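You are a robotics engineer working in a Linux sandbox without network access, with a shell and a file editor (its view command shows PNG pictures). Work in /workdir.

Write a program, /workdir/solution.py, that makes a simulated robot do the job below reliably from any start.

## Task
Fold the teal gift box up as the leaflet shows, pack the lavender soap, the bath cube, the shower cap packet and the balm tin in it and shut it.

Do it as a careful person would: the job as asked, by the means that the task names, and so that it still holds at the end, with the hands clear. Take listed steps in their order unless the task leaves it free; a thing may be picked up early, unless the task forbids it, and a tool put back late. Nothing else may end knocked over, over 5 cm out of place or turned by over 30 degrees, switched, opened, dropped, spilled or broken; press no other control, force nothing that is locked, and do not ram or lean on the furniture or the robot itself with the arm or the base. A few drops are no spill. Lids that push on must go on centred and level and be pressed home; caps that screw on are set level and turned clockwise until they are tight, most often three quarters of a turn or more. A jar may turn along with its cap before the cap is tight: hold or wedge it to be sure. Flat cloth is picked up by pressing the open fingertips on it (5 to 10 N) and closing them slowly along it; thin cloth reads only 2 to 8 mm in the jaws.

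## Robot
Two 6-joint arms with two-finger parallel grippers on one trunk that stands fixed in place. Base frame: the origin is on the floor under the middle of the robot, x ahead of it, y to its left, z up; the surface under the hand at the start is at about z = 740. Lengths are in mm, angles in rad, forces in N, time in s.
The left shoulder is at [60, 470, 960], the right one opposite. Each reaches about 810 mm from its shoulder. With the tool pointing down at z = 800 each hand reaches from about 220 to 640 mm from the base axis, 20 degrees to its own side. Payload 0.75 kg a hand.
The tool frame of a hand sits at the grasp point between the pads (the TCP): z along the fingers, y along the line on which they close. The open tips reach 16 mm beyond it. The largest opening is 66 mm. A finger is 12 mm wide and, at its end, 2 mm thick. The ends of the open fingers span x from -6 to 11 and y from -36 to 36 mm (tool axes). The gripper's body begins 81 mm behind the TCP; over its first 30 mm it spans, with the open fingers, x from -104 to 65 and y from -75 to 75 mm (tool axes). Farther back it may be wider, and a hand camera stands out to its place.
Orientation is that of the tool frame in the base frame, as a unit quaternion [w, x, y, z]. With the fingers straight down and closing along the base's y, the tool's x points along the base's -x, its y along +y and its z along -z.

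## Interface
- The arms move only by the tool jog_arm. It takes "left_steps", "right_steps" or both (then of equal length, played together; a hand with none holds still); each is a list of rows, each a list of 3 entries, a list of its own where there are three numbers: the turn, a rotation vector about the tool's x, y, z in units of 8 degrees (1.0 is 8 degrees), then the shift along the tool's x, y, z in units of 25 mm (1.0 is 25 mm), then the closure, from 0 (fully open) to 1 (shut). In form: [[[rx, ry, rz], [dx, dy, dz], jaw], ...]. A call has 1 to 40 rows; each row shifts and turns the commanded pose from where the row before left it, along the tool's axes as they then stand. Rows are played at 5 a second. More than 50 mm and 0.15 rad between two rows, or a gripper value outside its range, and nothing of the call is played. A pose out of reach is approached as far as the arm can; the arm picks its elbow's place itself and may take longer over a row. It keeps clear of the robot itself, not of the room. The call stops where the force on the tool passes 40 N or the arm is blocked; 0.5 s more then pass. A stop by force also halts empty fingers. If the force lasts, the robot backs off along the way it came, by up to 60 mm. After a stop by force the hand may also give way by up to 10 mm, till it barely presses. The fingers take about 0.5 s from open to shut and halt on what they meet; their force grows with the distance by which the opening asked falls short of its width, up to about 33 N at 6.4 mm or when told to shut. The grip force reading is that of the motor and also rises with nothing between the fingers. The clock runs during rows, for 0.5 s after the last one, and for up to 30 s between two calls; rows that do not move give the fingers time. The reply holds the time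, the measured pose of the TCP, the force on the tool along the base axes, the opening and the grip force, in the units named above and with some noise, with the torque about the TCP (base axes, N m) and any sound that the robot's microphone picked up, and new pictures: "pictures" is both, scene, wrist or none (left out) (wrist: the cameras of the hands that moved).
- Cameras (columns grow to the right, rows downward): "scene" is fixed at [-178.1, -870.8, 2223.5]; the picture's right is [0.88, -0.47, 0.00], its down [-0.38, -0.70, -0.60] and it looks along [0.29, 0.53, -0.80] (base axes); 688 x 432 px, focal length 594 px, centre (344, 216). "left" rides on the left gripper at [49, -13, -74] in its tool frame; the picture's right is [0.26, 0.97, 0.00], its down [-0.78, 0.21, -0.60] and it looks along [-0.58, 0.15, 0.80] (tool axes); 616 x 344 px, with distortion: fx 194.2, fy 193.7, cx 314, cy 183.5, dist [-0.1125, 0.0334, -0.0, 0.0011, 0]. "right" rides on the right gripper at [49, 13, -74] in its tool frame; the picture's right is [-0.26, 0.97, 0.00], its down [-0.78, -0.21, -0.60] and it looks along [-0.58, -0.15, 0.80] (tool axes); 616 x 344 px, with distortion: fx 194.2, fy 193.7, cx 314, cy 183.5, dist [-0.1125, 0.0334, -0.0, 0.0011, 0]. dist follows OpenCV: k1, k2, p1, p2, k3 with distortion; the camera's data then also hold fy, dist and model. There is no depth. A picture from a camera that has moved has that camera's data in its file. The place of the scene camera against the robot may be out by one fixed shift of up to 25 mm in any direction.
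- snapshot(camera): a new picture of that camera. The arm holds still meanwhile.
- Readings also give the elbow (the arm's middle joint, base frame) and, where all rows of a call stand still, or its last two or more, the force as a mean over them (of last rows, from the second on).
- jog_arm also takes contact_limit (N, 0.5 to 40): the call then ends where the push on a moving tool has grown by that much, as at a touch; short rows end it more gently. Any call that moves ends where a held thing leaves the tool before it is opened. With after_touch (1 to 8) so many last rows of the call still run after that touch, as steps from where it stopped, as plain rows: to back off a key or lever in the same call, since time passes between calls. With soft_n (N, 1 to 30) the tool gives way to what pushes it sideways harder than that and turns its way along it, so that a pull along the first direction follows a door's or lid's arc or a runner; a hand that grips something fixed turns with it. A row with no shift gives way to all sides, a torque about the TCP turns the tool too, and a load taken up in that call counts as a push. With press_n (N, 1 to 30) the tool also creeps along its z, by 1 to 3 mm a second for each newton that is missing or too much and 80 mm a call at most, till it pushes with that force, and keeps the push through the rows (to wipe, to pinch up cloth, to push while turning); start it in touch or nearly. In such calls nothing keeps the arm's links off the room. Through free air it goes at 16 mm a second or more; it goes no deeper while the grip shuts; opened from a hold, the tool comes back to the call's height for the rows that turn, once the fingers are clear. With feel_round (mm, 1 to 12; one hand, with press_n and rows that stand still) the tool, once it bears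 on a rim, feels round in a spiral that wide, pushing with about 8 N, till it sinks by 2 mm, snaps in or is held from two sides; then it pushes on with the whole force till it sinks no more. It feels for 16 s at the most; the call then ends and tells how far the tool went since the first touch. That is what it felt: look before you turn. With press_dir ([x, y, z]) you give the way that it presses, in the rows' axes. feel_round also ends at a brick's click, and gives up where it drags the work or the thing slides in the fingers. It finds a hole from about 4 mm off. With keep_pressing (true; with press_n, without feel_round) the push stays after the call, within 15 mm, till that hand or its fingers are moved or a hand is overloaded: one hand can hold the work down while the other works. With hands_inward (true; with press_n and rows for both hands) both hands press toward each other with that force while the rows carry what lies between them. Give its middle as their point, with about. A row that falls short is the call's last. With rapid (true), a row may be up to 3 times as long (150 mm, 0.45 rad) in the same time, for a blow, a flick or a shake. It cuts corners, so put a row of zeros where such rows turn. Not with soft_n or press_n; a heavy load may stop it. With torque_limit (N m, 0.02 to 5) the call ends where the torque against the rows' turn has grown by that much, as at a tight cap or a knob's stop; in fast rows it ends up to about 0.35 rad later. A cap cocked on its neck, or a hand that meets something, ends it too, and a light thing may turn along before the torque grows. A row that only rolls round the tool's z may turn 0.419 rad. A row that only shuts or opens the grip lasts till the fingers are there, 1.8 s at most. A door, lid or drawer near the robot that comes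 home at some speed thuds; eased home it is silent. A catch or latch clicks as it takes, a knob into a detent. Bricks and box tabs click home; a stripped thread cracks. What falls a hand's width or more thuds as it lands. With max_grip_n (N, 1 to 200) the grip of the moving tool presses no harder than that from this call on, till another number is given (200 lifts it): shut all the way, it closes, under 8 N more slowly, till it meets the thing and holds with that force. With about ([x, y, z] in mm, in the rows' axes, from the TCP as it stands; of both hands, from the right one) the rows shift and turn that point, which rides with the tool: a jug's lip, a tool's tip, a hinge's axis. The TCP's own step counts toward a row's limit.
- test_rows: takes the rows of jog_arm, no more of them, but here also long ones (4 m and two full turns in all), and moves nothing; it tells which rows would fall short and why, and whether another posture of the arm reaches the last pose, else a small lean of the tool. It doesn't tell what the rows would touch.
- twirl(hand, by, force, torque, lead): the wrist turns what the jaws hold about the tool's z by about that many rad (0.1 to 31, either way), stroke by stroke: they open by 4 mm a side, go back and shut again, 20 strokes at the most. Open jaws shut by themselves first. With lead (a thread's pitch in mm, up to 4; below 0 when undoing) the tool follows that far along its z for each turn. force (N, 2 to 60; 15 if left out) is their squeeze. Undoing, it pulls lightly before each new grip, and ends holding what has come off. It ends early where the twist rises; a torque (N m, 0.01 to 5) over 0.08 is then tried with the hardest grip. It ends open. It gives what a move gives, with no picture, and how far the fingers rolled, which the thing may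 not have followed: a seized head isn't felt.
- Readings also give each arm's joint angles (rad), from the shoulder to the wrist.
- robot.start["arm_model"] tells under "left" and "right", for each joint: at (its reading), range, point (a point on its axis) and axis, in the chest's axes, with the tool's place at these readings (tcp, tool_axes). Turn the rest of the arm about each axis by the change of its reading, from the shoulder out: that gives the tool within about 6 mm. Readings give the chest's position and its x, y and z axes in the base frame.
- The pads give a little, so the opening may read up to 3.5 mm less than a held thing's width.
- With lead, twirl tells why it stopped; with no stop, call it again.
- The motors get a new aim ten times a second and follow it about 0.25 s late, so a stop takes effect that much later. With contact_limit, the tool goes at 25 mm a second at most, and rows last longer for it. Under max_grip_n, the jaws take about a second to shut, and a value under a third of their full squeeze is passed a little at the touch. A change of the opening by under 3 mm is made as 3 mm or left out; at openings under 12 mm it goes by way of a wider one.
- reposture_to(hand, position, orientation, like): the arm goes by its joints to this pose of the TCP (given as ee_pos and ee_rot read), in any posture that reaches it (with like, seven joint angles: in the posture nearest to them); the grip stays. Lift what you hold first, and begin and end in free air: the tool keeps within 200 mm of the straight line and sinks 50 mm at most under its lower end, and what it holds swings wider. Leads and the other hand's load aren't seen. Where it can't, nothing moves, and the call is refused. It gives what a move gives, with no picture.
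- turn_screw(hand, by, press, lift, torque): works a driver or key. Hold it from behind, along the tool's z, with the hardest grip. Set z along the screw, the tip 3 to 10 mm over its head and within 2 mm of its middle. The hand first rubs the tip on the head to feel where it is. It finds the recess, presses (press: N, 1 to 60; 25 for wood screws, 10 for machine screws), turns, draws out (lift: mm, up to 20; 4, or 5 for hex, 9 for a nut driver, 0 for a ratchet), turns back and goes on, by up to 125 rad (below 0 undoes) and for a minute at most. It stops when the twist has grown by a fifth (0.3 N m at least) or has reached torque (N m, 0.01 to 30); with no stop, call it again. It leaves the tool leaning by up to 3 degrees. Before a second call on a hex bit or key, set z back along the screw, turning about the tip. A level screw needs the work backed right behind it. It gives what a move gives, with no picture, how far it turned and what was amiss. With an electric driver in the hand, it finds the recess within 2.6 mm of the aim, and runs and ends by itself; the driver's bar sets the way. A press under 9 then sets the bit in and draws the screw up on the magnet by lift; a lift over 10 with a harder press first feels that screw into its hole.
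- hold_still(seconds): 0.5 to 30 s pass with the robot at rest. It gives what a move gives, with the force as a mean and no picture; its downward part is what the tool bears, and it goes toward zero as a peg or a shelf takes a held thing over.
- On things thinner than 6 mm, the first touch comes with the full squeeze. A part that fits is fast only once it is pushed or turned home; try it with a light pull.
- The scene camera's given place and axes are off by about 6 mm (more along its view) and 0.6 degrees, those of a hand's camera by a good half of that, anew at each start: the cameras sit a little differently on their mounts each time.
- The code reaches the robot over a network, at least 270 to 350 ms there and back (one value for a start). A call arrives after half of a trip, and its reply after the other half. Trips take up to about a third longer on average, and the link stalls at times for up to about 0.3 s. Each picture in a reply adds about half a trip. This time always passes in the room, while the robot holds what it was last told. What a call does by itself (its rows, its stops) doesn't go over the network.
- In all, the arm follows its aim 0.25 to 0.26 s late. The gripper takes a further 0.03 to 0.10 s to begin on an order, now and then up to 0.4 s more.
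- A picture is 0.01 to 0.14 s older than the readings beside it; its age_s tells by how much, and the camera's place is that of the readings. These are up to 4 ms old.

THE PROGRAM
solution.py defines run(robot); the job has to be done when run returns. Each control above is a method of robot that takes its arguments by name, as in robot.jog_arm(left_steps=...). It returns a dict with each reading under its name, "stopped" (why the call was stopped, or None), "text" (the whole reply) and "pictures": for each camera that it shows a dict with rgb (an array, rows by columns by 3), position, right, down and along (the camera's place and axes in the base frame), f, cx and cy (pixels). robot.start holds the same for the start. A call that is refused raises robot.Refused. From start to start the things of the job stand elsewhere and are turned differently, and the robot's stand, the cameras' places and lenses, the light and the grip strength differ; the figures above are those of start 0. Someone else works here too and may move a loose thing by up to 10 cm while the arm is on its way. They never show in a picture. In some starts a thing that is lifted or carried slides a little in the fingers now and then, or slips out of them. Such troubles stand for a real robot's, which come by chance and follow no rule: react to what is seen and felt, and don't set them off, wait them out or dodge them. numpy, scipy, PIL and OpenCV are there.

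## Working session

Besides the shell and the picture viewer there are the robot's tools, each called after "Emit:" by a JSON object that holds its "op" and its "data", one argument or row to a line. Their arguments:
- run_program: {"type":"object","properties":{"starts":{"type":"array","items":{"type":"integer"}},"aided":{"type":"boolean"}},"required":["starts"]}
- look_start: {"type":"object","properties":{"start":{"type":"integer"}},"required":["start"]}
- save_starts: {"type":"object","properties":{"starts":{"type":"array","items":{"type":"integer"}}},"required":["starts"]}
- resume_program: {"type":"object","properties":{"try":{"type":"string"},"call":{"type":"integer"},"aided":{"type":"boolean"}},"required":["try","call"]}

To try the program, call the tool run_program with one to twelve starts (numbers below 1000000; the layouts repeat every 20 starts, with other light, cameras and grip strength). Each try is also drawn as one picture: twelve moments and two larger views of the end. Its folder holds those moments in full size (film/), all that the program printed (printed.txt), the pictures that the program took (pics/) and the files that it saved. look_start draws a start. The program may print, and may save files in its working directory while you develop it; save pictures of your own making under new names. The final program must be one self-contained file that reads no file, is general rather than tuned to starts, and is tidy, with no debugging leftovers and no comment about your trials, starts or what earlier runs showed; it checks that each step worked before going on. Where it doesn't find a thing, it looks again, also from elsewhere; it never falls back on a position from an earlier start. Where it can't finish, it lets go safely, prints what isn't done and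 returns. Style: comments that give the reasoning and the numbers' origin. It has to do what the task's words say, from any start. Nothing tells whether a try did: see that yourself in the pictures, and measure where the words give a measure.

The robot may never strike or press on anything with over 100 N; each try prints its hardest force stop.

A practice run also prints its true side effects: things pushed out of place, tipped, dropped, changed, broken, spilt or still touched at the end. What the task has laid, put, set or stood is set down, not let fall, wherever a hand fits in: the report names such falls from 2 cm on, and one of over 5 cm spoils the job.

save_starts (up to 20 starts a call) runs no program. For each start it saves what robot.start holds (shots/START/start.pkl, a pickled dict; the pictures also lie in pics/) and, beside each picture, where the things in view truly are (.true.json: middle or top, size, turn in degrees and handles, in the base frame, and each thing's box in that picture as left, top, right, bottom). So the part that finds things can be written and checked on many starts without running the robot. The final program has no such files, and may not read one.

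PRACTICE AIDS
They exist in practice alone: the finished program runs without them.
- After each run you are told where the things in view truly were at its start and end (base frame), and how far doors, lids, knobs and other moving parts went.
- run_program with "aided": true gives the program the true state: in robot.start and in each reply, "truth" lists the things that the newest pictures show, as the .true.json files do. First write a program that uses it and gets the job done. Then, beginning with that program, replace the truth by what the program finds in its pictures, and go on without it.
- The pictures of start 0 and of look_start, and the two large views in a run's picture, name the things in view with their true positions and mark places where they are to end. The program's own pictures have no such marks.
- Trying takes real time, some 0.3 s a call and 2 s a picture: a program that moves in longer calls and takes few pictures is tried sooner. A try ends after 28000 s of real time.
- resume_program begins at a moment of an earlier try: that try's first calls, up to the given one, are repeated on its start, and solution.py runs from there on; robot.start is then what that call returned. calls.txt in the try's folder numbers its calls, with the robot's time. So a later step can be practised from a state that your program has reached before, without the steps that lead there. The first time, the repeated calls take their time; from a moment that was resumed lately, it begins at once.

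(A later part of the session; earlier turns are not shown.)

```bash
cd /workdir; cat src/10_geom.py src/15_body.py src/20_motion.py src/30_box.py
```

```text
from contextlib import suppress
from functools import partial
from itertools import product

import numpy as np
import cv2
from scipy.optimize import least_squares
from scipy.spatial.transform import Rotation

rad, deg = np.radians, np.degrees
HANDS = ('left', 'right')
TABLE_Z = 740.0


class Failed(Exception):
    """A step could not be done; the text says which."""


# --------------------------------------------------------------------------
# Rigid transforms (4 x 4, mm)
# --------------------------------------------------------------------------
def Rx(a):
    c, s = np.cos(a), np.sin(a)
    return np.array([[1, 0, 0], [0, c, -s], [0, s, c]])


def Ry(a):
    c, s = np.cos(a), np.sin(a)
    return np.array([[c, 0, s], [0, 1, 0], [-s, 0, c]])


def Rz(a):
    c, s = np.cos(a), np.sin(a)
    return np.array([[c, -s, 0], [s, c, 0], [0, 0, 1]])


def rotm(v):
    return cv2.Rodrigues(np.asarray(v, float))[0]


def rotvec(R):
    return Rotation.from_matrix(R).as_rotvec()


def frame(R=None, p=(0, 0, 0)):
    T = np.eye(4)
    T[:3, 3] = p
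    if R is not None:
        T[:3, :3] = R
    return T


def inv(T):
    return frame(T[:3, :3].T, -T[:3, :3].T @ T[:3, 3])


def apply(T, P):
    return np.asarray(P, float) @ T[:3, :3].T + T[:3, 3]


def twist(x):
    """Small motion from six numbers: turn (mrad), shift (mm)."""
    return frame(rotm(np.asarray(x[:3]) / 1000), x[3:6])


def untwist(T):
    return np.r_[rotvec(T[:3, :3]) * 1000, T[:3, 3]]


def shifted(T, d):
    return frame(T[:3, :3], T[:3, 3] + np.asarray(d, float))


def blend(A, B, u):
    R = A[:3, :3] @ rotm(rotvec(A[:3, :3].T @ B[:3, :3]) * u)
    return frame(R, A[:3, 3] + (B[:3, 3] - A[:3, 3]) * u)


def apart(A, B):
    """Distance (mm) and angle (rad) between two poses."""
    cos = (np.trace(A[:3, :3].T @ B[:3, :3]) - 1) / 2
    return np.linalg.norm(A[:3, 3] - B[:3, 3]), np.arccos(np.clip(cos, -1, 1))


def unit(v):
    v = np.asarray(v, float)
    return v / (np.linalg.norm(v, axis=-1, keepdims=True) + 1e-12)


def wrap(a):
    return (a + np.pi) % (2 * np.pi) - np.pi


def yaw_of(T):
    return np.arctan2(T[1, 0], T[0, 0])


def on_table(x, y, yaw):
    return frame(Rz(yaw), (x, y, TABLE_Z))


# --------------------------------------------------------------------------
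# Arm kinematics.  Lengths and ranges are those of robot.start["arm_model"],
# turned back to zero angles; the unused third joint is left out.
# --------------------------------------------------------------------------
UPPER_ARM = np.array([59.5, 0, 300.0])
FOREARM, WRIST_TO_TCP = 300.0, 199.8
Q_LOW = np.array([-3.054, -1.815, 0.035, -3.054, -1.832, -3.054])
Q_HIGH = np.array([3.054, 1.2217, 3.106, 3.054, 2.199, 3.054])
SHOULDER = {'left': np.array([60.0, 470, 960]), 'right': np.array([60.0, -470, 960])}
JOINT_SIGN = {'left': np.array([-1, 1, 1, -1, 1, -1]), 'right': np.ones(6)}
DOWN = np.diag([-1.0, 1, -1])


def chain(hand, q):
    """A point on each joint's axis, the axes, and the tool's pose."""
    R0 = Rz(q[0])
    R1 = R0 @ Ry(q[1])
    R2 = R1 @ Ry(q[2])
    R3 = R2 @ Rz(q[3])
    R4 = R3 @ Ry(q[4])
    R5 = R4 @ Rz(q[5])
    S = SHOULDER[hand]
    E = S + R1 @ UPPER_ARM
    W = E + R2[:, 2] * FOREARM
    axes = np.array([R0[:, 2], R0[:, 1], R0[:, 1], R2[:, 2], R3[:, 1], R4[:, 2]])
    return np.array([S, S, E, W, W, W]), axes, frame(R5, W + R5[:, 2] * WRIST_TO_TCP)


def fk(hand, q):
    return chain(hand, q)[2]


def levers(hand, q):
    """Motion of the TCP (mm) per rad of each joint, 3 x 6."""
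    points, axes, T = chain(hand, q)
    return np.cross(axes, T[:3, 3] - points).T


def ik(hand, T, near=None):
    """Elbow-up joint angles for a pose, with the wrist bent the usual way or nearest to `near`; None beyond reach."""
    W = T[:3, 3] - WRIST_TO_TCP * T[:3, 2] - SHOULDER[hand]
    r = np.hypot(W[0], W[1])
    upper, kink = np.hypot(UPPER_ARM[0], UPPER_ARM[2]), np.arctan2(UPPER_ARM[0], UPPER_ARM[2])
    cos = (r * r + W[2] ** 2 - upper ** 2 - FOREARM ** 2) / (2 * upper * FOREARM)
    if abs(cos) > 1:
        return None
    bend = np.arccos(cos)
    q0 = np.arctan2(W[1], W[0])
    q1 = np.arctan2(r, W[2]) - np.arctan2(FOREARM * np.sin(bend), upper + FOREARM * cos) - kink
    M = (Rz(q0) @ Ry(q1 + bend + kink)).T @ T[:3, :3]
    a, b, c = np.arctan2(M[1, 2], M[0, 2]), np.arccos(np.clip(M[2, 2], -1, 1)), np.arctan2(M[2, 1], -M[2, 0])
    if near is None:
        return np.array([q0, q1, bend + kink, a, b, c])
    wrists = [near[3:] + wrap(np.array(w) - near[3:]) for w in ([a, b, c], [a + np.pi, -b, c + np.pi])]
    return np.r_[q0, q1, bend + kink, min(wrists, key=lambda w: np.abs(w - near[3:]).sum())]


def in_range(q, margin=0.0):
    return q is not None and bool(np.all(q >= Q_LOW + margin) and np.all(q <= Q_HIGH - margin))


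def gravity_torque(hand, q):
    """Rough load on each joint (N m) from typical link masses (kg); it sets friction and sag."""
    points, axes, T = chain(hand, q)
    S, E, W = points[1:4]
    links = [(0.8, S + (E - S) * 0.7, 1), (0.32, E + (W - E) * 0.35, 2), (0.41, E + (W - E) * 0.83, 3),
             (0.12, W + T[:3, 2] * 45, 4), (0.85, W + T[:3, 2] * 105 - T[:3, 0] * 25, 5)]
    torque = np.zeros(6)
    for mass, centre, last in links:
        arm = (centre - points)[:last + 1]
        torque[:last + 1] += 9.81e-3 * mass * (arm[:, 0] * axes[:last + 1, 1] - arm[:, 1] * axes[:last + 1, 0])
    return torque



# --------------------------------------------------------------------------
# The gripper's shape, as blocks (x0, x1, y0, y1, z0, z1) in the tool frame.
# Sizes are the stated ones, filled in from pictures of one hand by the other.
# --------------------------------------------------------------------------
OPEN = 66.0
TIP = np.array([2.5, 0, 15.7])      # middle of the line between the fingertips
TIP_HALF = 4.5                      # half the width of a fingertip
BODY = [(-18, 35, -75, 75, -110, -75),      # rail
        (35, 68, -35, 35, -100, -70),       # camera
        (-125, -30, -25, 25, -160, -100),   # bracket opposite the camera
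        (-30, 30, -35, 35, -240, -110)]     # wrist
FINGER = [(-3, 8, 0, 4, 8, 15.7), (-8, 13, 0, 9, -5, 8), (-15, 20, 0, 16, -22, -5), (-27, 32, 0, 27, -75, -22)]
PLATFORM = np.array([(-400, 180, -680, 680, 770, 830)], float)      # the plate that the arms stand on


def gripper_blocks(width, fingers=True):
    blocks = list(BODY)
    for x0, x1, y0, y1, z0, z1 in FINGER if fingers else []:
        blocks += [(x0, x1, width / 2 + y0, width / 2 + y1, z0, z1), (x0, x1, -width / 2 - y1, -width / 2 - y0, z0, z1)]
    return np.array(blocks, float)


def block_points(blocks):
    grid = np.stack(np.meshgrid(*[(0, 0.5, 1)] * 3), -1).reshape(-1, 3)
    return (blocks[:, None, ::2] + grid * (blocks[:, None, 1::2] - blocks[:, None, ::2])).reshape(-1, 3)


def gap_to_blocks(points, blocks):
    """Least distance from points to blocks; below zero inside one."""
    d = np.maximum(blocks[:, ::2] - points[:, None], points[:, None] - blocks[:, 1::2])
    return (np.linalg.norm(np.maximum(d, 0), axis=2) + np.minimum(d.max(2), 0)).min()


def gap_between_hands(A, width_a, B, width_b):
    a, b = gripper_blocks(width_a), gripper_blocks(width_b)
    return min(gap_to_blocks(apply(inv(B) @ A, block_points(a)), b), gap_to_blocks(apply(inv(A) @ B, block_points(b)), a))


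def tool_axes(fingers, camera_side):
    """Orientation with the fingers along one direction and the hand's camera toward another."""
    z = unit(fingers)
    x = unit(np.asarray(camera_side, float) - z * (z @ camera_side))
    return np.array([x, np.cross(z, x), z]).T


def tips_at(R, point, toward=(0, 0, 0), width=0.0):
    """Pose that has the fingertips' lower corners around `point`.

    With `toward`, one fingertip is at the point and the other lies `width` off on that side."""
    side = np.sign(R[:, 1] @ toward) * width / 2
    return frame(R, np.asarray(point, float) + R[:, 1] * side - R @ TIP + (0, 0, TIP_HALF * abs(R[2, 0])))


# --------------------------------------------------------------------------
# Motion.  All poses here are true ones: the readings plus the joint offsets
# that the calibration finds.
# --------------------------------------------------------------------------
STIFFNESS = np.array([43.0, 265, 227, 10, 37, 10])     # N m / rad of the joints
ROW_TIME = 0.2
USUAL_WRIST = np.array([0, 0, 0, 0, 1.2, 0])
NO_LOAD = np.zeros(6)


class Stopped(Failed):
    """The robot cut a move short."""


class Arm:
    def __init__(self, name, reply):
        self.name = name
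        self.side = np.sign(SHOULDER[name][1])
        self.offset = np.zeros(6)       # true minus read joint angles
        self.mount = np.eye(4)          # true camera against the camera as given
        self.trim = np.zeros(6)         # learnt rest error of the joints
        self.read(reply)
        self.opening = OPEN             # what the fingers were last told
        self.forget_aim()

    def forget_aim(self):
        """After a stop the motors' aim is only known to lie near the readings."""
        self.aim, self.goal, self.load, self.aim_known = self.q.copy(), self.pose, NO_LOAD, False

    def read(self, reply):
        coarse = np.array(reply[self.name + '_joint angles'])[[0, 1, 3, 4, 5, 6]] * JOINT_SIGN[self.name]
        # The position is given more finely than the angles, so it corrects them.
        J = levers(self.name, coarse)
        miss = np.array(reply[self.name + '_ee_pos']) - fk(self.name, coarse)[:3, 3]
        self.q = coarse + J.T @ np.linalg.solve(J @ J.T + 1e4 * np.eye(3), miss)
        self.width = reply[self.name + '_width']
        self.felt = np.array(reply[self.name + '_ft_force'])

    @property
    def pose(self):
        return fk(self.name, self.q + self.offset)

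    def joints(self, T, near=None):
        """Joint readings at which the tool truly has pose T."""
        q = ik(self.name, T, (self.q if near is None else near) + self.offset)
        return None if q is None else q - self.offset

    def aim_for(self, q, way, load):
        """The aim that brings the soft joints to q, moving in direction `way` (-1..1 each), under a load.

        Sag and dead band (mrad) were fitted to the rest errors after free moves."""
        g = gravity_torque(self.name, q)
        sag = np.array([0, 2.7 * g[1] + 1, 4, 8.5 * g[3], 4 * g[4], 0]) / 1000
        band = np.array([2.5, 6.5 + 1.5 * abs(g[1]), 7.5, 3.3, 5.2, 5]) / 1000
        points, axes, T = chain(self.name, q + self.offset)
        torque = np.cross(axes, T[:3, 3] - points) @ load[:3] + axes @ load[3:]
        return np.clip(q - sag - self.trim + way * band + torque / 1000 / STIFFNESS, Q_LOW + 0.003, Q_HIGH - 0.003)


class Path:
    """Way points for one hand; a step is (pose, opening, load), and one step makes one row."""

    def __init__(self, arm):
        self.arm = arm
        self.steps = []
        self.end = (arm.goal, arm.opening, arm.load)

    def to(self, T=None, speed=60.0, opening=None, push=None, at=None, rows=None):
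        """Straight on to T, at `speed` mm/s (a rad of turn counts as 200 mm).

        `push` is the force (N) that the hand is to put on the work by then, at the point `at`."""
        A, opening0, load0 = self.end
        T = A if T is None else T
        opening = opening0 if opening is None else opening
        load = load0
        if push is not None:
            lever = T[:3, :3] @ TIP if at is None else at - T[:3, 3]
            load = np.r_[np.zeros(3) + push, np.cross(lever, np.zeros(3) + push)]
        length, angle = apart(A, T)
        n = rows or max(1, int(np.ceil(max(length, 200 * angle) / (speed * ROW_TIME))))
        for u in np.arange(1, n + 1) / n:
            self.steps.append((blend(A, T, u), opening0 + (opening - opening0) * u, load0 + (load - load0) * u))
        self.end = self.steps[-1]
        return self

    def by(self, shift, speed=60.0, **more):
        return self.to(shifted(self.end[0], shift), speed, **more)

    def through(self, poses, speed):
        for T in poses:
            self.to(T, speed)
        return self

    def wait(self, rows):
        return self.to(rows=rows)

    def swing(self, T, opening=None, speed=170.0):
        """On to T along a line that is straight in the joints, for long moves in free air."""
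        arm = self.arm
        q0, q1 = ik(arm.name, self.end[0], arm.q), ik(arm.name, T)
        if q1 is None:
            raise Failed('the %s hand cannot reach %s' % (arm.name, T[:3, 3].round()))
        n = int(np.abs((q1 - q0) * [550, 550, 400, 200, 200, 150]).max() / (speed * ROW_TIME)) + 1
        for u in np.arange(1, n + 1) / n:
            self.to(fk(arm.name, q0 + (q1 - q0) * u), opening=opening, push=0, rows=1)
        return self


class Rig:
    def __init__(self, robot):
        self.robot = robot
        self.reply = robot.start
        self.heard = ''
        self.arms = {h: Arm(h, robot.start) for h in HANDS}

    def take(self, reply):
        self.reply = reply
        self.heard += str(reply.get('heard', ''))
        for arm in self.arms.values():
            arm.read(reply)

    def wait(self, seconds):
        self.take(self.robot.hold_still(seconds=seconds))

    def regain_aim(self, arm):
        """Rows count from the motors' aim; one absolute move, in free air, makes it known."""
        if not arm.aim_known:
            T = fk(arm.name, arm.aim)
            x, y, z, w = Rotation.from_matrix(T[:3, :3]).as_quat()
            like = np.insert(arm.aim * JOINT_SIGN[arm.name], 2, 0.0)
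            self.take(self.robot.reposture_to(hand=arm.name, position=T[:3, 3].tolist(), orientation=[w, x, y, z],
                                              like=like.tolist()))
            arm.aim_known = True

    def aims(self, path, rows):
        """Joint aims and openings for a path, drawn out to `rows` rows."""
        arm = path.arm
        steps = path.steps + [path.end] * (rows - len(path.steps))
        q, way, out = arm.q, np.zeros(6), []
        for T, opening, load in steps:
            new = arm.joints(T, q)
            if not in_range(new):
                raise Failed('the %s hand cannot reach %s' % (arm.name, T[:3, 3].round()))
            way = np.clip(way + (new - q) / 0.002, -1, 1)
            q = new
            out.append((arm.aim_for(q, way, load), opening))
        # Two rows let the joints arrive; the last takes the friction lead off, so they do not creep on.
        return out + [out[-1]] * 2 + [(arm.aim_for(q, 0, load), opening)], q, way

    def play(self, *paths, learn=False, **options):
        """Play paths of one or both hands together."""
        rows = max(len(p.steps) for p in paths)
        plans = [self.aims(p, rows) for p in paths]
        table = []      # per row, the row of each hand
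        last = [p.arm.aim for p in paths]
        for k in range(rows + 3):
            new = [plan[0][k] for plan in plans]
            moves = [apart(fk(p.arm.name, a), fk(p.arm.name, b)) for p, a, (b, _) in zip(paths, last, new)]
            parts = int(max(max(d / 45, a / 0.135) for d, a in moves)) + 1     # limits of one row
            for i in range(parts):
                line = []
                for p, a, (b, opening) in zip(paths, last, new):
                    D = inv(fk(p.arm.name, a + (b - a) * i / parts)) @ fk(p.arm.name, a + (b - a) * (i + 1) / parts)
                    line.append([(deg(rotvec(D[:3, :3])) / 8).tolist(), (D[:3, 3] / 25).tolist(),
                                 float(np.clip(1 - opening / OPEN, 0, 1))])
                table.append(line)
            last = [b for b, _ in new]
        for part in np.array_split(np.arange(len(table)), (len(table) + 39) // 40):
            steps = {p.arm.name + '_steps': [table[k][i] for k in part] for i, p in enumerate(paths)}
            self.take(self.robot.jog_arm(**steps, **options))
            if self.reply['stopped'] or any('out of reach' in key for key in self.reply):
                for p in paths:
                    p.arm.forget_aim()
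                    p.arm.opening = p.arm.width
                raise Stopped('a move was cut short: %s' % (self.reply['stopped'] or 'out of reach'))
        for p, (aims, q, way) in zip(paths, plans):
            arm = p.arm
            arm.aim = aims[-1][0]
            arm.goal, arm.opening, arm.load = p.end
            if learn:
                arm.trim += 0.2 * np.clip(arm.q - q, -0.01, 0.01) * (np.abs(way) > 0.99)

    def settle(self, *arms, within=1.2, tries=4):
        """Nudge hands that stand in free air until the readings are on the goal."""
        for _ in range(tries):
            off = [a for a in arms if apart(a.pose, a.goal)[0] > within]
            if not off:
                break
            self.play(*[Path(a).wait(1) for a in off], learn=True)

# --------------------------------------------------------------------------
# The box, as rigid panels on hinges.  Box frame: origin on the table under
# the middle of the floor, +y toward the lid.  Outlines (mm) were measured on
# the flat blank; names end in + or - for the side in x.
# --------------------------------------------------------------------------
CARD = 1.9


def _panels():
    def both(half):
        return half + [(-x, y) for x, y in half[::-1]]

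    # name: (parent, point on the hinge, axis about which it folds up, outline)
    table = {
        'floor': (None, (0, 0), (1, 0), both([(96, -79.5), (96, 79.5)])),
        'front': ('floor', (0, -79.5), (-1, 0), both([(95.5, -131.5), (95.5, -79.5)])),
        'top': ('front', (0, -131.5), (-1, 0), both([(94, -136.5), (94, -131.5)])),
        'inner': ('top', (0, -136.5), (-1, 0), both([(91, -187.5), (93.7, -136.5)])),
        'back': ('floor', (0, 79.5), (1, 0), both([(95.5, 79.5), (95.5, 131.5)])),
        'lid': ('back', (0, 131.5), (1, 0), both([(93, 131.5), (93, 283.6)])),
        'flap': ('lid', (0, 283.6), (1, 0), both([(88.2, 283.6), (76.6, 328)])),
    }
    for s, tag in ((1, '+'), (-1, '-')):
        def mirrored(points):
            return [(s * x, y) for x, y in points][::s]

        table['side' + tag] = ('floor', (96 * s, 0), (0, -s), mirrored([(96, -77), (148, -77), (148, 77), (96, 77)]))
        table['ear_f' + tag] = ('side' + tag, (122 * s, -77), (-1, 0), mirrored(
            [(98, -137.8), (136.6, -137.8), (146.6, -117.6), (146.6, -77), (98, -77)]))
        table['ear_b' + tag] = ('side' + tag, (122 * s, 77), (1, 0), mirrored(
            [(98, 77), (146.6, 77), (146.6, 113.7), (136.6, 133.8), (98, 133.8)]))
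        table['wing' + tag] = ('lid', (93 * s, 208), (0, -s), mirrored(
            [(93, 135.6), (108.2, 141.2), (123, 157.8), (137.5, 184.8), (137.5, 261.1), (93, 278.8)]))
    return {name: (parent, np.r_[point, CARD / 2], np.r_[axis, 0.0], np.array(outline, float))
            for name, (parent, point, axis, outline) in table.items()}


PANELS = _panels()
NAMES = list(PANELS)
CREASES = NAMES[1:]


class Box:
    """Pose of the floor and the angle (degrees) of each crease."""

    def __init__(self, pose, angles=None):
        self.pose = pose
        self.angles = dict.fromkeys(CREASES, 0.0)
        self.angles.update(angles or {})

    def but(self, changes=None, pose=None):
        return Box(self.pose if pose is None else pose, {**self.angles, **(changes or {})})

    def frames(self):
        """For each panel, the transform from its place in the flat blank to the base frame."""
        out = {'floor': self.pose}
        for name in CREASES:
            parent, point, axis, _ = PANELS[name]
            R = rotm(axis * rad(self.angles[name]))
            out[name] = out[parent] @ frame(R, point - R @ point)
        return out


RIM_STEP = 6.0


def _edge_samples():
    """Points along the panels' rims: panel, point, outward direction, and whether it is a hinge."""
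    rows = []
    hinges = [(NAMES.index(n), NAMES.index(PANELS[n][0]), PANELS[n][1][:2], PANELS[n][2][:2]) for n in CREASES]
    for i, name in enumerate(NAMES):
        outline = PANELS[name][3]
        for a, b in zip(outline, np.roll(outline, -1, 0)):
            length = np.linalg.norm(b - a)
            if length < 8:
                continue
            d = (b - a) / length
            mate = -1
            for child, parent, point, axis in hinges:
                if i in (child, parent) and abs(d @ axis) > 0.999 and abs((a - point) @ [-d[1], d[0]]) < 0.1:
                    mate = child + parent - i
            for u in np.linspace(3, length - 3, int(length / RIM_STEP) + 1):
                p = a + d * u
                tab = name == 'inner' and p[1] < -187 and 36 < abs(p[0]) < 72
                rows.append((i, p[0], p[1] - 2 * tab, d[1], -d[0], mate))
    rows = np.array(rows)
    zero = np.zeros((len(rows), 1))
    return rows[:, 0].astype(int), np.hstack([rows[:, 1:3], zero + CARD / 2]), np.hstack([rows[:, 3:5], zero]), \
        rows[:, 5].astype(int)


RIM_PANEL, RIM_POINT, RIM_OUT, RIM_MATE = _edge_samples()
# Outlines in six pieces an edge, since the hands' lenses bend straight lines.
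OUTLINE_PANEL = np.concatenate([[i] * 6 * len(PANELS[n][3]) for i, n in enumerate(NAMES)])
OUTLINE_POINT = np.array([np.r_[a + (b - a) * k / 6, CARD / 2] for *_, outline in PANELS.values()
                          for a, b in zip(outline, np.roll(outline, -1, 0)) for k in range(6)])


def carried(frames, panels, points):
    """Where points of the flat blank are, given the panel of each."""
    F = np.array([frames[n] for n in NAMES])[panels]
    return np.einsum('nij,nj->ni', F[:, :3, :3], points) + F[:, :3, 3]


def carried_by(name):
    """A panel and all that hang on it."""
    return [name] + [n for child in CREASES if PANELS[child][0] == name for n in carried_by(child)]


def panel_hits(frames, origin, rays):
    """Distance along each ray to each panel (inf where it misses), rays x panels."""
    out = np.full((len(rays), len(NAMES)), np.inf)
    for i, name in enumerate(NAMES):
        back = inv(frames[name])
        o, d = apply(back, origin), rays @ back[:3, :3].T
        t = (CARD / 2 - o[2]) / np.where(np.abs(d[:, 2]) < 1e-9, 1e-9, d[:, 2])
        p = o[:2] + t[:, None] * d[:, :2]
        outline = PANELS[name][3]
        edge = np.roll(outline, -1, 0) - outline
        normal = np.c_[edge[:, 1], -edge[:, 0]]
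        inside = np.all(p @ normal.T <= (outline * normal).sum(1), 1) & (t > 0)
        out[inside, i] = t[inside]
    return out
```

```bash
cd /workdir; cat src/40_vision.py src/45_items.py src/50_calib.py
```

```text
# --------------------------------------------------------------------------
# Pictures
# --------------------------------------------------------------------------
class View:
    """One picture with its camera; `pose` is the camera's (x right, y down, z along)."""

    def __init__(self, name, data):
        self.name = name
        self.rgb = data['rgb']
        self.f = np.array([data['f'], data.get('fy', data['f'])])
        self.centre = np.array([data['cx'], data['cy']]) - 0.5     # pixel middles are whole numbers
        self.dist = np.array(data.get('dist', np.zeros(5)), float)
        U, _, V = np.linalg.svd(np.array([data['right'], data['down'], data['along']]).T)
        self.given = self.pose = frame(U @ V, data['position'])
        image = self.rgb.astype(np.float32)
        self.red = image[..., 0].copy()
        image = cv2.GaussianBlur(image, (0, 0), 0.7)
        self.hsv = cv2.cvtColor(image, cv2.COLOR_RGB2HSV)
        r, g, b = cv2.split(image)
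        teal = (g - r > 0.25 * g + 5) & (b > 0.6 * g) & (b < 1.45 * g)
        dark = (np.maximum(np.maximum(r, g), b) < 70) & ~teal       # the robot
        self.teal, self.dark = teal.astype(np.float32), dark.astype(np.float32)
        self.light = 1 - self.teal - self.dark
        # The card's cut edges are tan: thin lines of red within the teal.
        disc = cv2.getStructuringElement(cv2.MORPH_ELLIPSE, (9, 9))
        within = cv2.erode(cv2.morphologyEx(self.teal, cv2.MORPH_CLOSE, disc), np.ones((3, 3)))
        self.tan = cv2.GaussianBlur(cv2.morphologyEx(r, cv2.MORPH_TOPHAT, disc) * within, (0, 0), 0.8)

    def project(self, P, pose=None):
        """Pixels of points, and which of them are in the picture."""
        X = apply(inv(self.pose if pose is None else pose), P)
        z = np.maximum(X[..., 2], 1e-3)
        x, y = X[..., 0] / z, X[..., 1] / z
        r2 = np.minimum(x * x + y * y, 9)
        k1, k2, p1, p2, k3 = self.dist
        gain = 1 + r2 * (k1 + r2 * (k2 + r2 * k3))
        gain = gain + 2 * np.clip(p1 * y + p2 * x, -0.1, 0.1)
        uv = np.stack([x * gain + p2 * r2, y * gain + p1 * r2], -1) * self.f + self.centre
        size = np.array(self.rgb.shape[1::-1])
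        return np.clip(uv, -1e4, 1e4), (X[..., 2] > 10) & np.all((uv > 1) & (uv < size - 2), -1)

    def ray(self, uv):
        flat = cv2.undistortPoints(np.array([[(uv - self.centre) / self.f]]), np.eye(3), self.dist)[0, 0]
        return self.pose[:3, :3] @ unit(np.r_[flat, 1])

    def sample(self, image, uv, outside=0.0):
        uv = uv.astype(np.float32)
        if uv.ndim == 2:
            return self.sample(image, uv[:, None], outside)[:, 0]
        return cv2.remap(image, uv[..., 0], uv[..., 1], cv2.INTER_LINEAR, borderValue=outside)


    def covers(self, frames):
        """Teal less light pixels within the box's outline: greatest where the outline is right."""
        uv, seen = self.project(carried(frames, OUTLINE_PANEL, OUTLINE_POINT))
        mask = np.zeros(self.teal.shape, np.uint8)
        for i in np.unique(OUTLINE_PANEL[seen]):
            cv2.fillPoly(mask, [np.int32(uv[OUTLINE_PANEL == i] * 8)], 1, shift=3)
        return (cv2.mean(self.teal, mask)[0] - cv2.mean(self.light, mask)[0]) * cv2.countNonZero(mask)


class Rims:
    """The rim points of a box that a view should show: on its outline, or as a cut edge before other card."""

    def __init__(self, view, frames, pose=None, among=slice(None)):
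        pose = view.pose if pose is None else pose
        eye, panel, local = pose[:3, 3], RIM_PANEL[among], RIM_POINT[among]
        P = carried(frames, panel, local)
        out, face = carried(frames, panel, local + RIM_OUT[among]) - P, carried(frames, panel, local + (0, 0, 1)) - P
        along = np.cross(face, out)
        depth = np.linalg.norm(P - eye, axis=1)
        pixel = (depth / view.f[0])[:, None]
        # `away` is across the line of sight and off the panel; the outer of the card's two faces makes the outline.
        away = unit(np.cross(along, P - eye))
        away *= np.where((away * out).sum(1) < 0, -1, 1)[:, None]
        lift = np.sign((face * away).sum(1))[:, None] * CARD / 2
        n, i = len(P), np.arange(len(P))
        hits = panel_hits(frames, eye, unit(np.vstack([P + face * lift + away * d * pixel for d in (2.5, -1.5)]) - eye))
        hits[n + i, panel] = np.inf
        outline, hidden = np.isinf(hits[:n].min(1)), hits[n:].min(1) < depth - 4
        cut = ~outline & (RIM_MATE[among] < 0) & (hits[:n].min(1) > depth + 8) & \
            ((out * (eye - P)).sum(1) / depth * CARD > 0.8 * pixel[:, 0])
        lift[cut] = 0
        P = P + face * lift
        uv, seen = view.project(P, pose)
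        keep = seen & ~hidden & (outline | cut)
        self.view, self.panel, self.cut = view, panel[keep], cut[keep]
        self.local, self.uv = (local + lift * (0, 0, 1))[keep], uv[keep]
        self.tangent = view.project((P + along * 0.5)[keep], pose)[0] - self.uv
        n = unit(self.tangent[:, ::-1] * (1, -1))
        self.normal = n * np.sign(((view.project((P + away * 0.5)[keep], pose)[0] - self.uv) * n).sum(1))[:, None]

    def across(self, image, steps, outside=0.0, aside=0.0):
        """The image along each point's normal."""
        line = (self.uv + aside * unit(self.tangent))[:, None] + steps[None, :, None] * self.normal[:, None]
        return self.view.sample(image, line, outside) if len(line) else np.zeros(line.shape[:2])

    def on_cuts(self):
        """Pixels of tan line that lie under the model's cut edges."""
        tan = np.clip(self.across(self.view.tan, np.arange(-1.0, 2)).mean(1) / 30 - 0.25, 0, 1)
        return (tan * self.cut * np.linalg.norm(self.tangent, axis=1)).sum() * 2 * RIM_STEP

    def search(self, reach):
        """Look along each normal for the step from teal to a light background, or for the tan line."""
        view = self.view
        s = np.arange(-reach - 3, reach + 3.01, 0.5)
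        red = self.across(view.red, s, np.nan)
        step = np.nan_to_num(red[:, 8:-4] - red[:, 4:-8])
        fits = (self.across(view.teal, s[:-12]) > 0.5) & (self.across(view.light, s[12:]) > 0.5) & (step > 25)
        s = s[6:-6]
        line = np.mean([self.across(view.tan, s, aside=d) for d in (-2, 0, 2)], 0)
        strength = np.where(self.cut[:, None], line, step)
        fits = np.where(self.cut[:, None], line > 12, fits)
        k = np.argmax(strength * fits * np.exp(-0.5 * (s / reach) ** 2), 1)
        i = np.arange(len(k))
        self.good = fits[i, k] & (k > 0) & (k < len(s) - 1)
        k = np.clip(k, 1, len(s) - 2)
        a, b, c = strength[i, k - 1], strength[i, k], strength[i, k + 1]
        # Blur draws a step 0.2 px into the darker card.
        d = s[k] + 0.5 * np.clip(0.5 * (a - c) / np.minimum(a - 2 * b + c, -1e-6), -1, 1) + 0.2 * ~self.cut
        self.found = self.uv + d[:, None] * self.normal
        return self

    def misses(self, frames, pose=None):
        """Pixels by which the model's rims lie outside those found."""
        g = self.good
        return ((self.view.project(carried(frames, self.panel[g], self.local[g]), pose)[0] - self.found[g]) * self.normal[g]).sum(1)


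def locate_camera(view, box, reaches):
    """Camera pose that lays the box's rims on the picture, its weight matrix, and the points that agree."""
    pose, frames = view.pose, box.frames()
    loose = np.array([100, 100, 100, 20, 20, 20.0])     # mrad, mm: only there to keep poor views solvable
    for reach in reaches:
        rims = Rims(view, frames, pose).search(reach)
        if rims.good.sum() < 25:
            return pose, np.zeros((6, 6)), 0
        fit = least_squares(lambda x: np.r_[rims.misses(frames, pose @ twist(x)), x / loose * reach / 10],
                            np.zeros(6), loss='cauchy', f_scale=reach / 6, x_scale=loose, max_nfev=12)
        pose = pose @ twist(fit.x)
    return pose, fit.jac[:-6].T @ fit.jac[:-6], int((np.abs(fit.fun[:-6]) < 0.7).sum())


def find_blank(views, cell=4.0):
    """Rough pose of the flat blank: its outline is tried at every turn against the teal on the table."""
    xs, ys = np.arange(-100, 1000, cell), np.arange(-800, 800, cell)
    grid = np.stack([*np.meshgrid(xs, ys), np.full((len(ys), len(xs)), TABLE_Z)], -1)
    vote = np.zeros(grid.shape[:2], np.float32)
    for view in views:
        uv, seen = view.project(grid)
        vote += seen * view.sample(view.teal - view.light, uv) * (1.0 if view.name == 'scene' else 0.3)
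    half, best = int(370 / cell), (-np.inf,)
    vote = cv2.copyMakeBorder(vote, half, half, half, half, cv2.BORDER_CONSTANT, value=0)
    for yaw in rad(np.arange(0, 360, 3.0)):
        shape = np.zeros((2 * half + 1,) * 2, np.uint8)
        for *_, outline in PANELS.values():
            cv2.fillConvexPoly(shape, np.int32(np.round(outline @ Rz(yaw)[:2, :2].T / cell + half)), 1)
        shape = 2.0 * shape - cv2.dilate(shape, np.ones((13, 13)))      # -1 in a band around it
        _, score, _, (i, j) = cv2.minMaxLoc(cv2.matchTemplate(vote, shape.astype(np.float32), cv2.TM_CCORR))
        best = max(best, (score, xs[i], ys[j], yaw))
    return on_table(*best[1:])


def scan_creases(views, box, loose):
    """Each doubtful crease in turn is set to the angle that best explains the pictures."""
    guess = box.angles
    for sweep in range(2 if len(loose) > 1 else 1):
        for name, doubt in loose.items():
            moved = np.isin(RIM_PANEL, [NAMES.index(n) for n in carried_by(name)])

            def merit(angle):
                frames = box.but({name: angle}).frames()
                seen = sum(v.covers(frames) + (v.name != 'scene' and 4 * Rims(v, frames, among=moved).on_cuts())
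                           for v in views)
                return seen - 15 * ((angle - guess[name]) / doubt) ** 2

            reach = 2.5 * doubt / (1 + sweep)
            angles = box.angles[name] + np.linspace(-reach, reach, 2 * int(reach / 2) + 3)
            box = box.but({name: max(angles, key=merit)})
    return box


def scan_place(views, box, step):
    """Slide and turn the box for as long as its outline covers the teal better."""
    def merit(T):
        return sum(v.covers(box.but(pose=T).frames()) * (10 if v.name == 'scene' else 1) for v in views)

    pose = box.pose
    while step > 2:
        moves = [frame(Rz(a * step / 200), (x * step, y * step, 0)) for x, y, a in np.vstack([np.zeros(3), np.eye(3), -np.eye(3)])]
        best = int(np.argmax([merit(pose @ M) for M in moves]))
        pose, step = pose @ moves[best], step if best else step / 2
    return box.but(pose=pose)


def fit_box(views, box, loose, reaches):
    """Lay the box's rims on the edges in the pictures; each camera may give by what the calibration leaves.

    `loose` gives the doubt (degrees) of each crease that may have moved.  Returns the box and the doubts that remain."""
    names = list(loose)
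    spread = np.r_[10, 10, 50, [loose[n] for n in names], np.tile([1.0, 1, 1, 0.3, 0.3, 0.3], len(views))]

    def varied(x):
        return box.but({n: box.angles[n] + d for n, d in zip(names, x[3:])}, box.pose @ frame(Rz(x[2] / 1000), (x[0], x[1], 0)))

    def cameras(x):
        return [v.pose @ twist(d) for v, d in zip(views, x[3 + len(names):].reshape(-1, 6))]

    x = np.zeros(len(spread))
    for reach in reaches:
        rims = [Rims(v, varied(x).frames(), T).search(reach if v.name != 'scene' else 2.5) for v, T in zip(views, cameras(x))]

        def errors(x):
            frames = varied(x).frames()
            return np.concatenate([r.misses(frames, T) for r, T in zip(rims, cameras(x))] + [x / spread * reach / 6])

        fit = least_squares(errors, x, loss='cauchy', f_scale=reach / 4, x_scale=spread, max_nfev=6)
        x = fit.x
    doubts = np.sqrt(np.diag(np.linalg.inv(fit.jac.T @ fit.jac + np.diag(1e-3 / spread ** 2))))
    return varied(x), dict(zip(['x', 'y', 'turn'] + names, doubts))


def track_box(views, box, loose):
    box = scan_creases(views, scan_place(views, box, 8), loose)
    return fit_box(views, box, loose, (8, 4, 3))


# --------------------------------------------------------------------------
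# The things to pack.  Each has a colour of its own; sizes were measured.
# --------------------------------------------------------------------------
ITEMS = {   # length, width, height; hue and its spread (degrees); least saturation
    'lavender soap': ((62, 42, 22), 265, 30, 0.25),
    'bath cube': ((34, 34, 24), 24, 12, 0.45),
    'balm tin': ((40, 40, 20), 346, 26, 0.2),
    'shower cap packet': ((58, 40, 18), 217, 15, 0.35),
}
COMPASS = np.array([Rz(a)[:2, 0] for a in rad(np.arange(0, 360, 15))])


class Item:
    """`pose` is the middle of the underside, with x along the length."""

    def __init__(self, name, pose, size=None):
        self.name, self.pose = name, pose
        self.size = np.array(ITEMS[name][0] if size is None else size, float)
        square = self.size[0] == self.size[1]
        self.ways = 12 if square and 'tin' in name else 4 if square else 2       # turns that look alike
        ring = COMPASS if self.ways == 12 else np.array([(1, 1), (-1, 1), (-1, -1), (1, -1)])
        self.corners = np.array([(x / 2, y / 2, z) for x, y in ring for z in (0, 1)]) * self.size
        self.block = np.c_[self.corners.min(0), self.corners.max(0)].reshape(1, 6)

    @property
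    def place(self):
        return self.pose[:3, 3]

    def points(self):
        return apply(self.pose, self.corners)


def spot_item(view, name, ground):
    """The item as one picture shows it, and how ill its outline fits (mm).

    `ground` gives the height of what lies at a place."""
    size, hue, spread, saturation = ITEMS[name]
    h, s, v = cv2.split(view.hsv)
    mask = np.uint8((np.abs((h - hue + 180) % 360 - 180) < spread) & (s > saturation) & (s * v > 15))
    mask = cv2.medianBlur(mask, 3)
    # A white band across the label cuts the colour in two.
    count, labels = cv2.connectedComponents(cv2.dilate(mask, np.ones((3, 3) if view.name == 'scene' else (11, 11))))
    found = []
    for label in range(1, count):
        hull = cv2.convexHull(np.float32(np.argwhere((labels == label) & (mask > 0))[:, ::-1]))[:, 0]
        ray, eye = view.ray((hull.min(0) + hull.max(0)) / 2), view.pose[:3, 3]
        if len(hull) < 4 or ray[2] > -0.2:
            continue
        place = eye + ray * (TABLE_Z + size[2] / 2 - eye[2]) / ray[2]
        item = Item(name, frame(None, (*place[:2], ground(place))))
        share = cv2.contourArea(hull) / cv2.contourArea(cv2.convexHull(np.float32(view.project(item.points())[0])))
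        # The table reaches about so far; other furniture has things of these colours too.
        if 0.2 < share < 2 and 150 < place[0] < 820 and abs(place[1]) < 660:
            found.append(fit_item(view, item, hull))
    return min(found, key=lambda f: f[1], default=(None, np.inf))


def fit_item(view, item, hull):
    """Match how far the outline reaches in each direction of the picture, lying flat or on a long side."""
    extent = hull @ COMPASS.T
    beyond = hull[extent.argmax(0)] + 4 * COMPASS
    clear = view.sample(view.dark, beyond, 1.0) < 0.5      # neither the robot nor the picture's border cuts it off
    pixel = np.linalg.norm(item.place - view.pose[:3, 3]) / view.f[0]
    length, width, height = item.size
    fits = []
    for size, handicap in (((length, width, height), 0), ((length, height, width), 1)):
        shape = Item(item.name, None, size)

        def placed(x):
            return item.pose @ frame(Rz(x[2] / 30), (x[0], x[1], 0))

        def errors(x):
            miss = (view.project(apply(placed(x), shape.corners))[0] @ COMPASS.T).max(0) - extent.max(0) - x[3]
            return np.r_[np.where(clear, miss, np.minimum(miss, 0) + miss / 10) * pixel, x[3] * 2 * pixel]

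        for yaw in np.arange(0, 2 * np.pi / shape.ways, np.pi / 4):
            fit = least_squares(errors, [0, 0, yaw * 30, 0], loss='soft_l1', max_nfev=15)
            misfit = np.abs(fit.fun).mean() + handicap + 4 * (1 - clear.mean()) ** 2
            fits.append((Item(item.name, placed(fit.x), size), misfit))
    return min(fits, key=lambda f: f[1])

# --------------------------------------------------------------------------
# Calibration.  The flat blank is a large target of known shape, so a few
# pictures of it give each arm's joint offsets and each camera's true mount.
# --------------------------------------------------------------------------
def rest_pose(hand):
    """Up and to the arm's own side, out of the other arm's way."""
    side = np.sign(SHOULDER[hand][1])
    return frame(Rz(-side * rad(35)) @ DOWN, (290, side * 330, 960))


def calibration_poses(hand, target, count):
    """Poses above the table that show `target` and tell most about the twelve unknowns of an arm."""
    side = np.sign(SHOULDER[hand][1])
    rng = np.random.default_rng(0)
    options = []
    while len(options) < 150:
        p = np.array([rng.uniform(310, 470), side * rng.uniform(-20, 260), rng.uniform(840, 900)])
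        fingers = unit(target + np.r_[rng.uniform(-90, 90, 2), 0] - p)
        spin = rng.uniform(-np.pi, np.pi)
        T = frame(tool_axes(fingers, (np.cos(spin), np.sin(spin), 0)), p)
        q = ik(hand, T, USUAL_WRIST)
        if fingers[2] < -0.68 and in_range(q, 0.2) and q[4] > 0.35 and abs(q[3]) < 1.3 and abs(q[5]) < 2:
            J = np.array([untwist(inv(T) @ fk(hand, q + d)) for d in np.eye(6) / 1000]).T
            options.append((q[5], T, np.hstack([J, np.eye(6)]) / np.array([2, 2, 2, 0.5, 0.5, 0.5])[:, None]))
    known = np.diag(1 / np.r_[[60.0] * 6, [6.0] * 3, [4.0] * 3] ** 2)
    chosen = []
    for _ in range(count):
        best = max(range(len(options)), key=lambda i: np.linalg.slogdet(known + options[i][2].T @ options[i][2])[1])
        chosen.append(options.pop(best))
        known = known + chosen[-1][2].T @ chosen[-1][2]
    return [T for _, T, _ in sorted(chosen, key=lambda c: c[0])]


def solve_calibration(shots, blank):
    """Offsets and mounts of both arms and the blank's pose, from (hand, joints, mount, camera in box frame, weight)."""
    # Spreads as stated for the robot: some degrees a joint; about 0.3 degrees and 4 mm a mount.
    spread = np.r_[np.tile(np.r_[[60.0] * 6, [5.0] * 3, [4.0] * 3], 2), 100, 50, 50]

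    def unpack(x):
        pose = on_table(blank[0, 3] + x[25], blank[1, 3] + x[26], yaw_of(blank) + x[24] / 1000)
        return {h: (x[12 * i:12 * i + 6] / 1000, twist(x[12 * i + 6:12 * i + 12])) for i, h in enumerate(HANDS)}, pose

    def errors(x):
        arms, pose = unpack(x)
        return [root @ untwist(inv(pose @ seen) @ fk(h, q + arms[h][0]) @ mount @ arms[h][1])
                for h, q, mount, seen, root in shots]

    fit = least_squares(lambda x: np.concatenate(errors(x) + [x / spread]), np.zeros(27), x_scale=spread,
                        loss='soft_l1', f_scale=2)
    return (*unpack(fit.x), np.array([np.linalg.norm(e) for e in errors(fit.x)]))


def weight_root(hessian):
    """Whitening for a camera pose: the picture's own doubt (1 px) plus that of the readings (1.5 mrad, 0.4 mm)."""
    cov = np.linalg.inv(hessian + 1e-6 * np.eye(6)) + np.diag([1.5, 1.5, 1.5, 0.4, 0.4, 0.4]) ** 2
    return np.linalg.cholesky(np.linalg.inv(cov)).T
```

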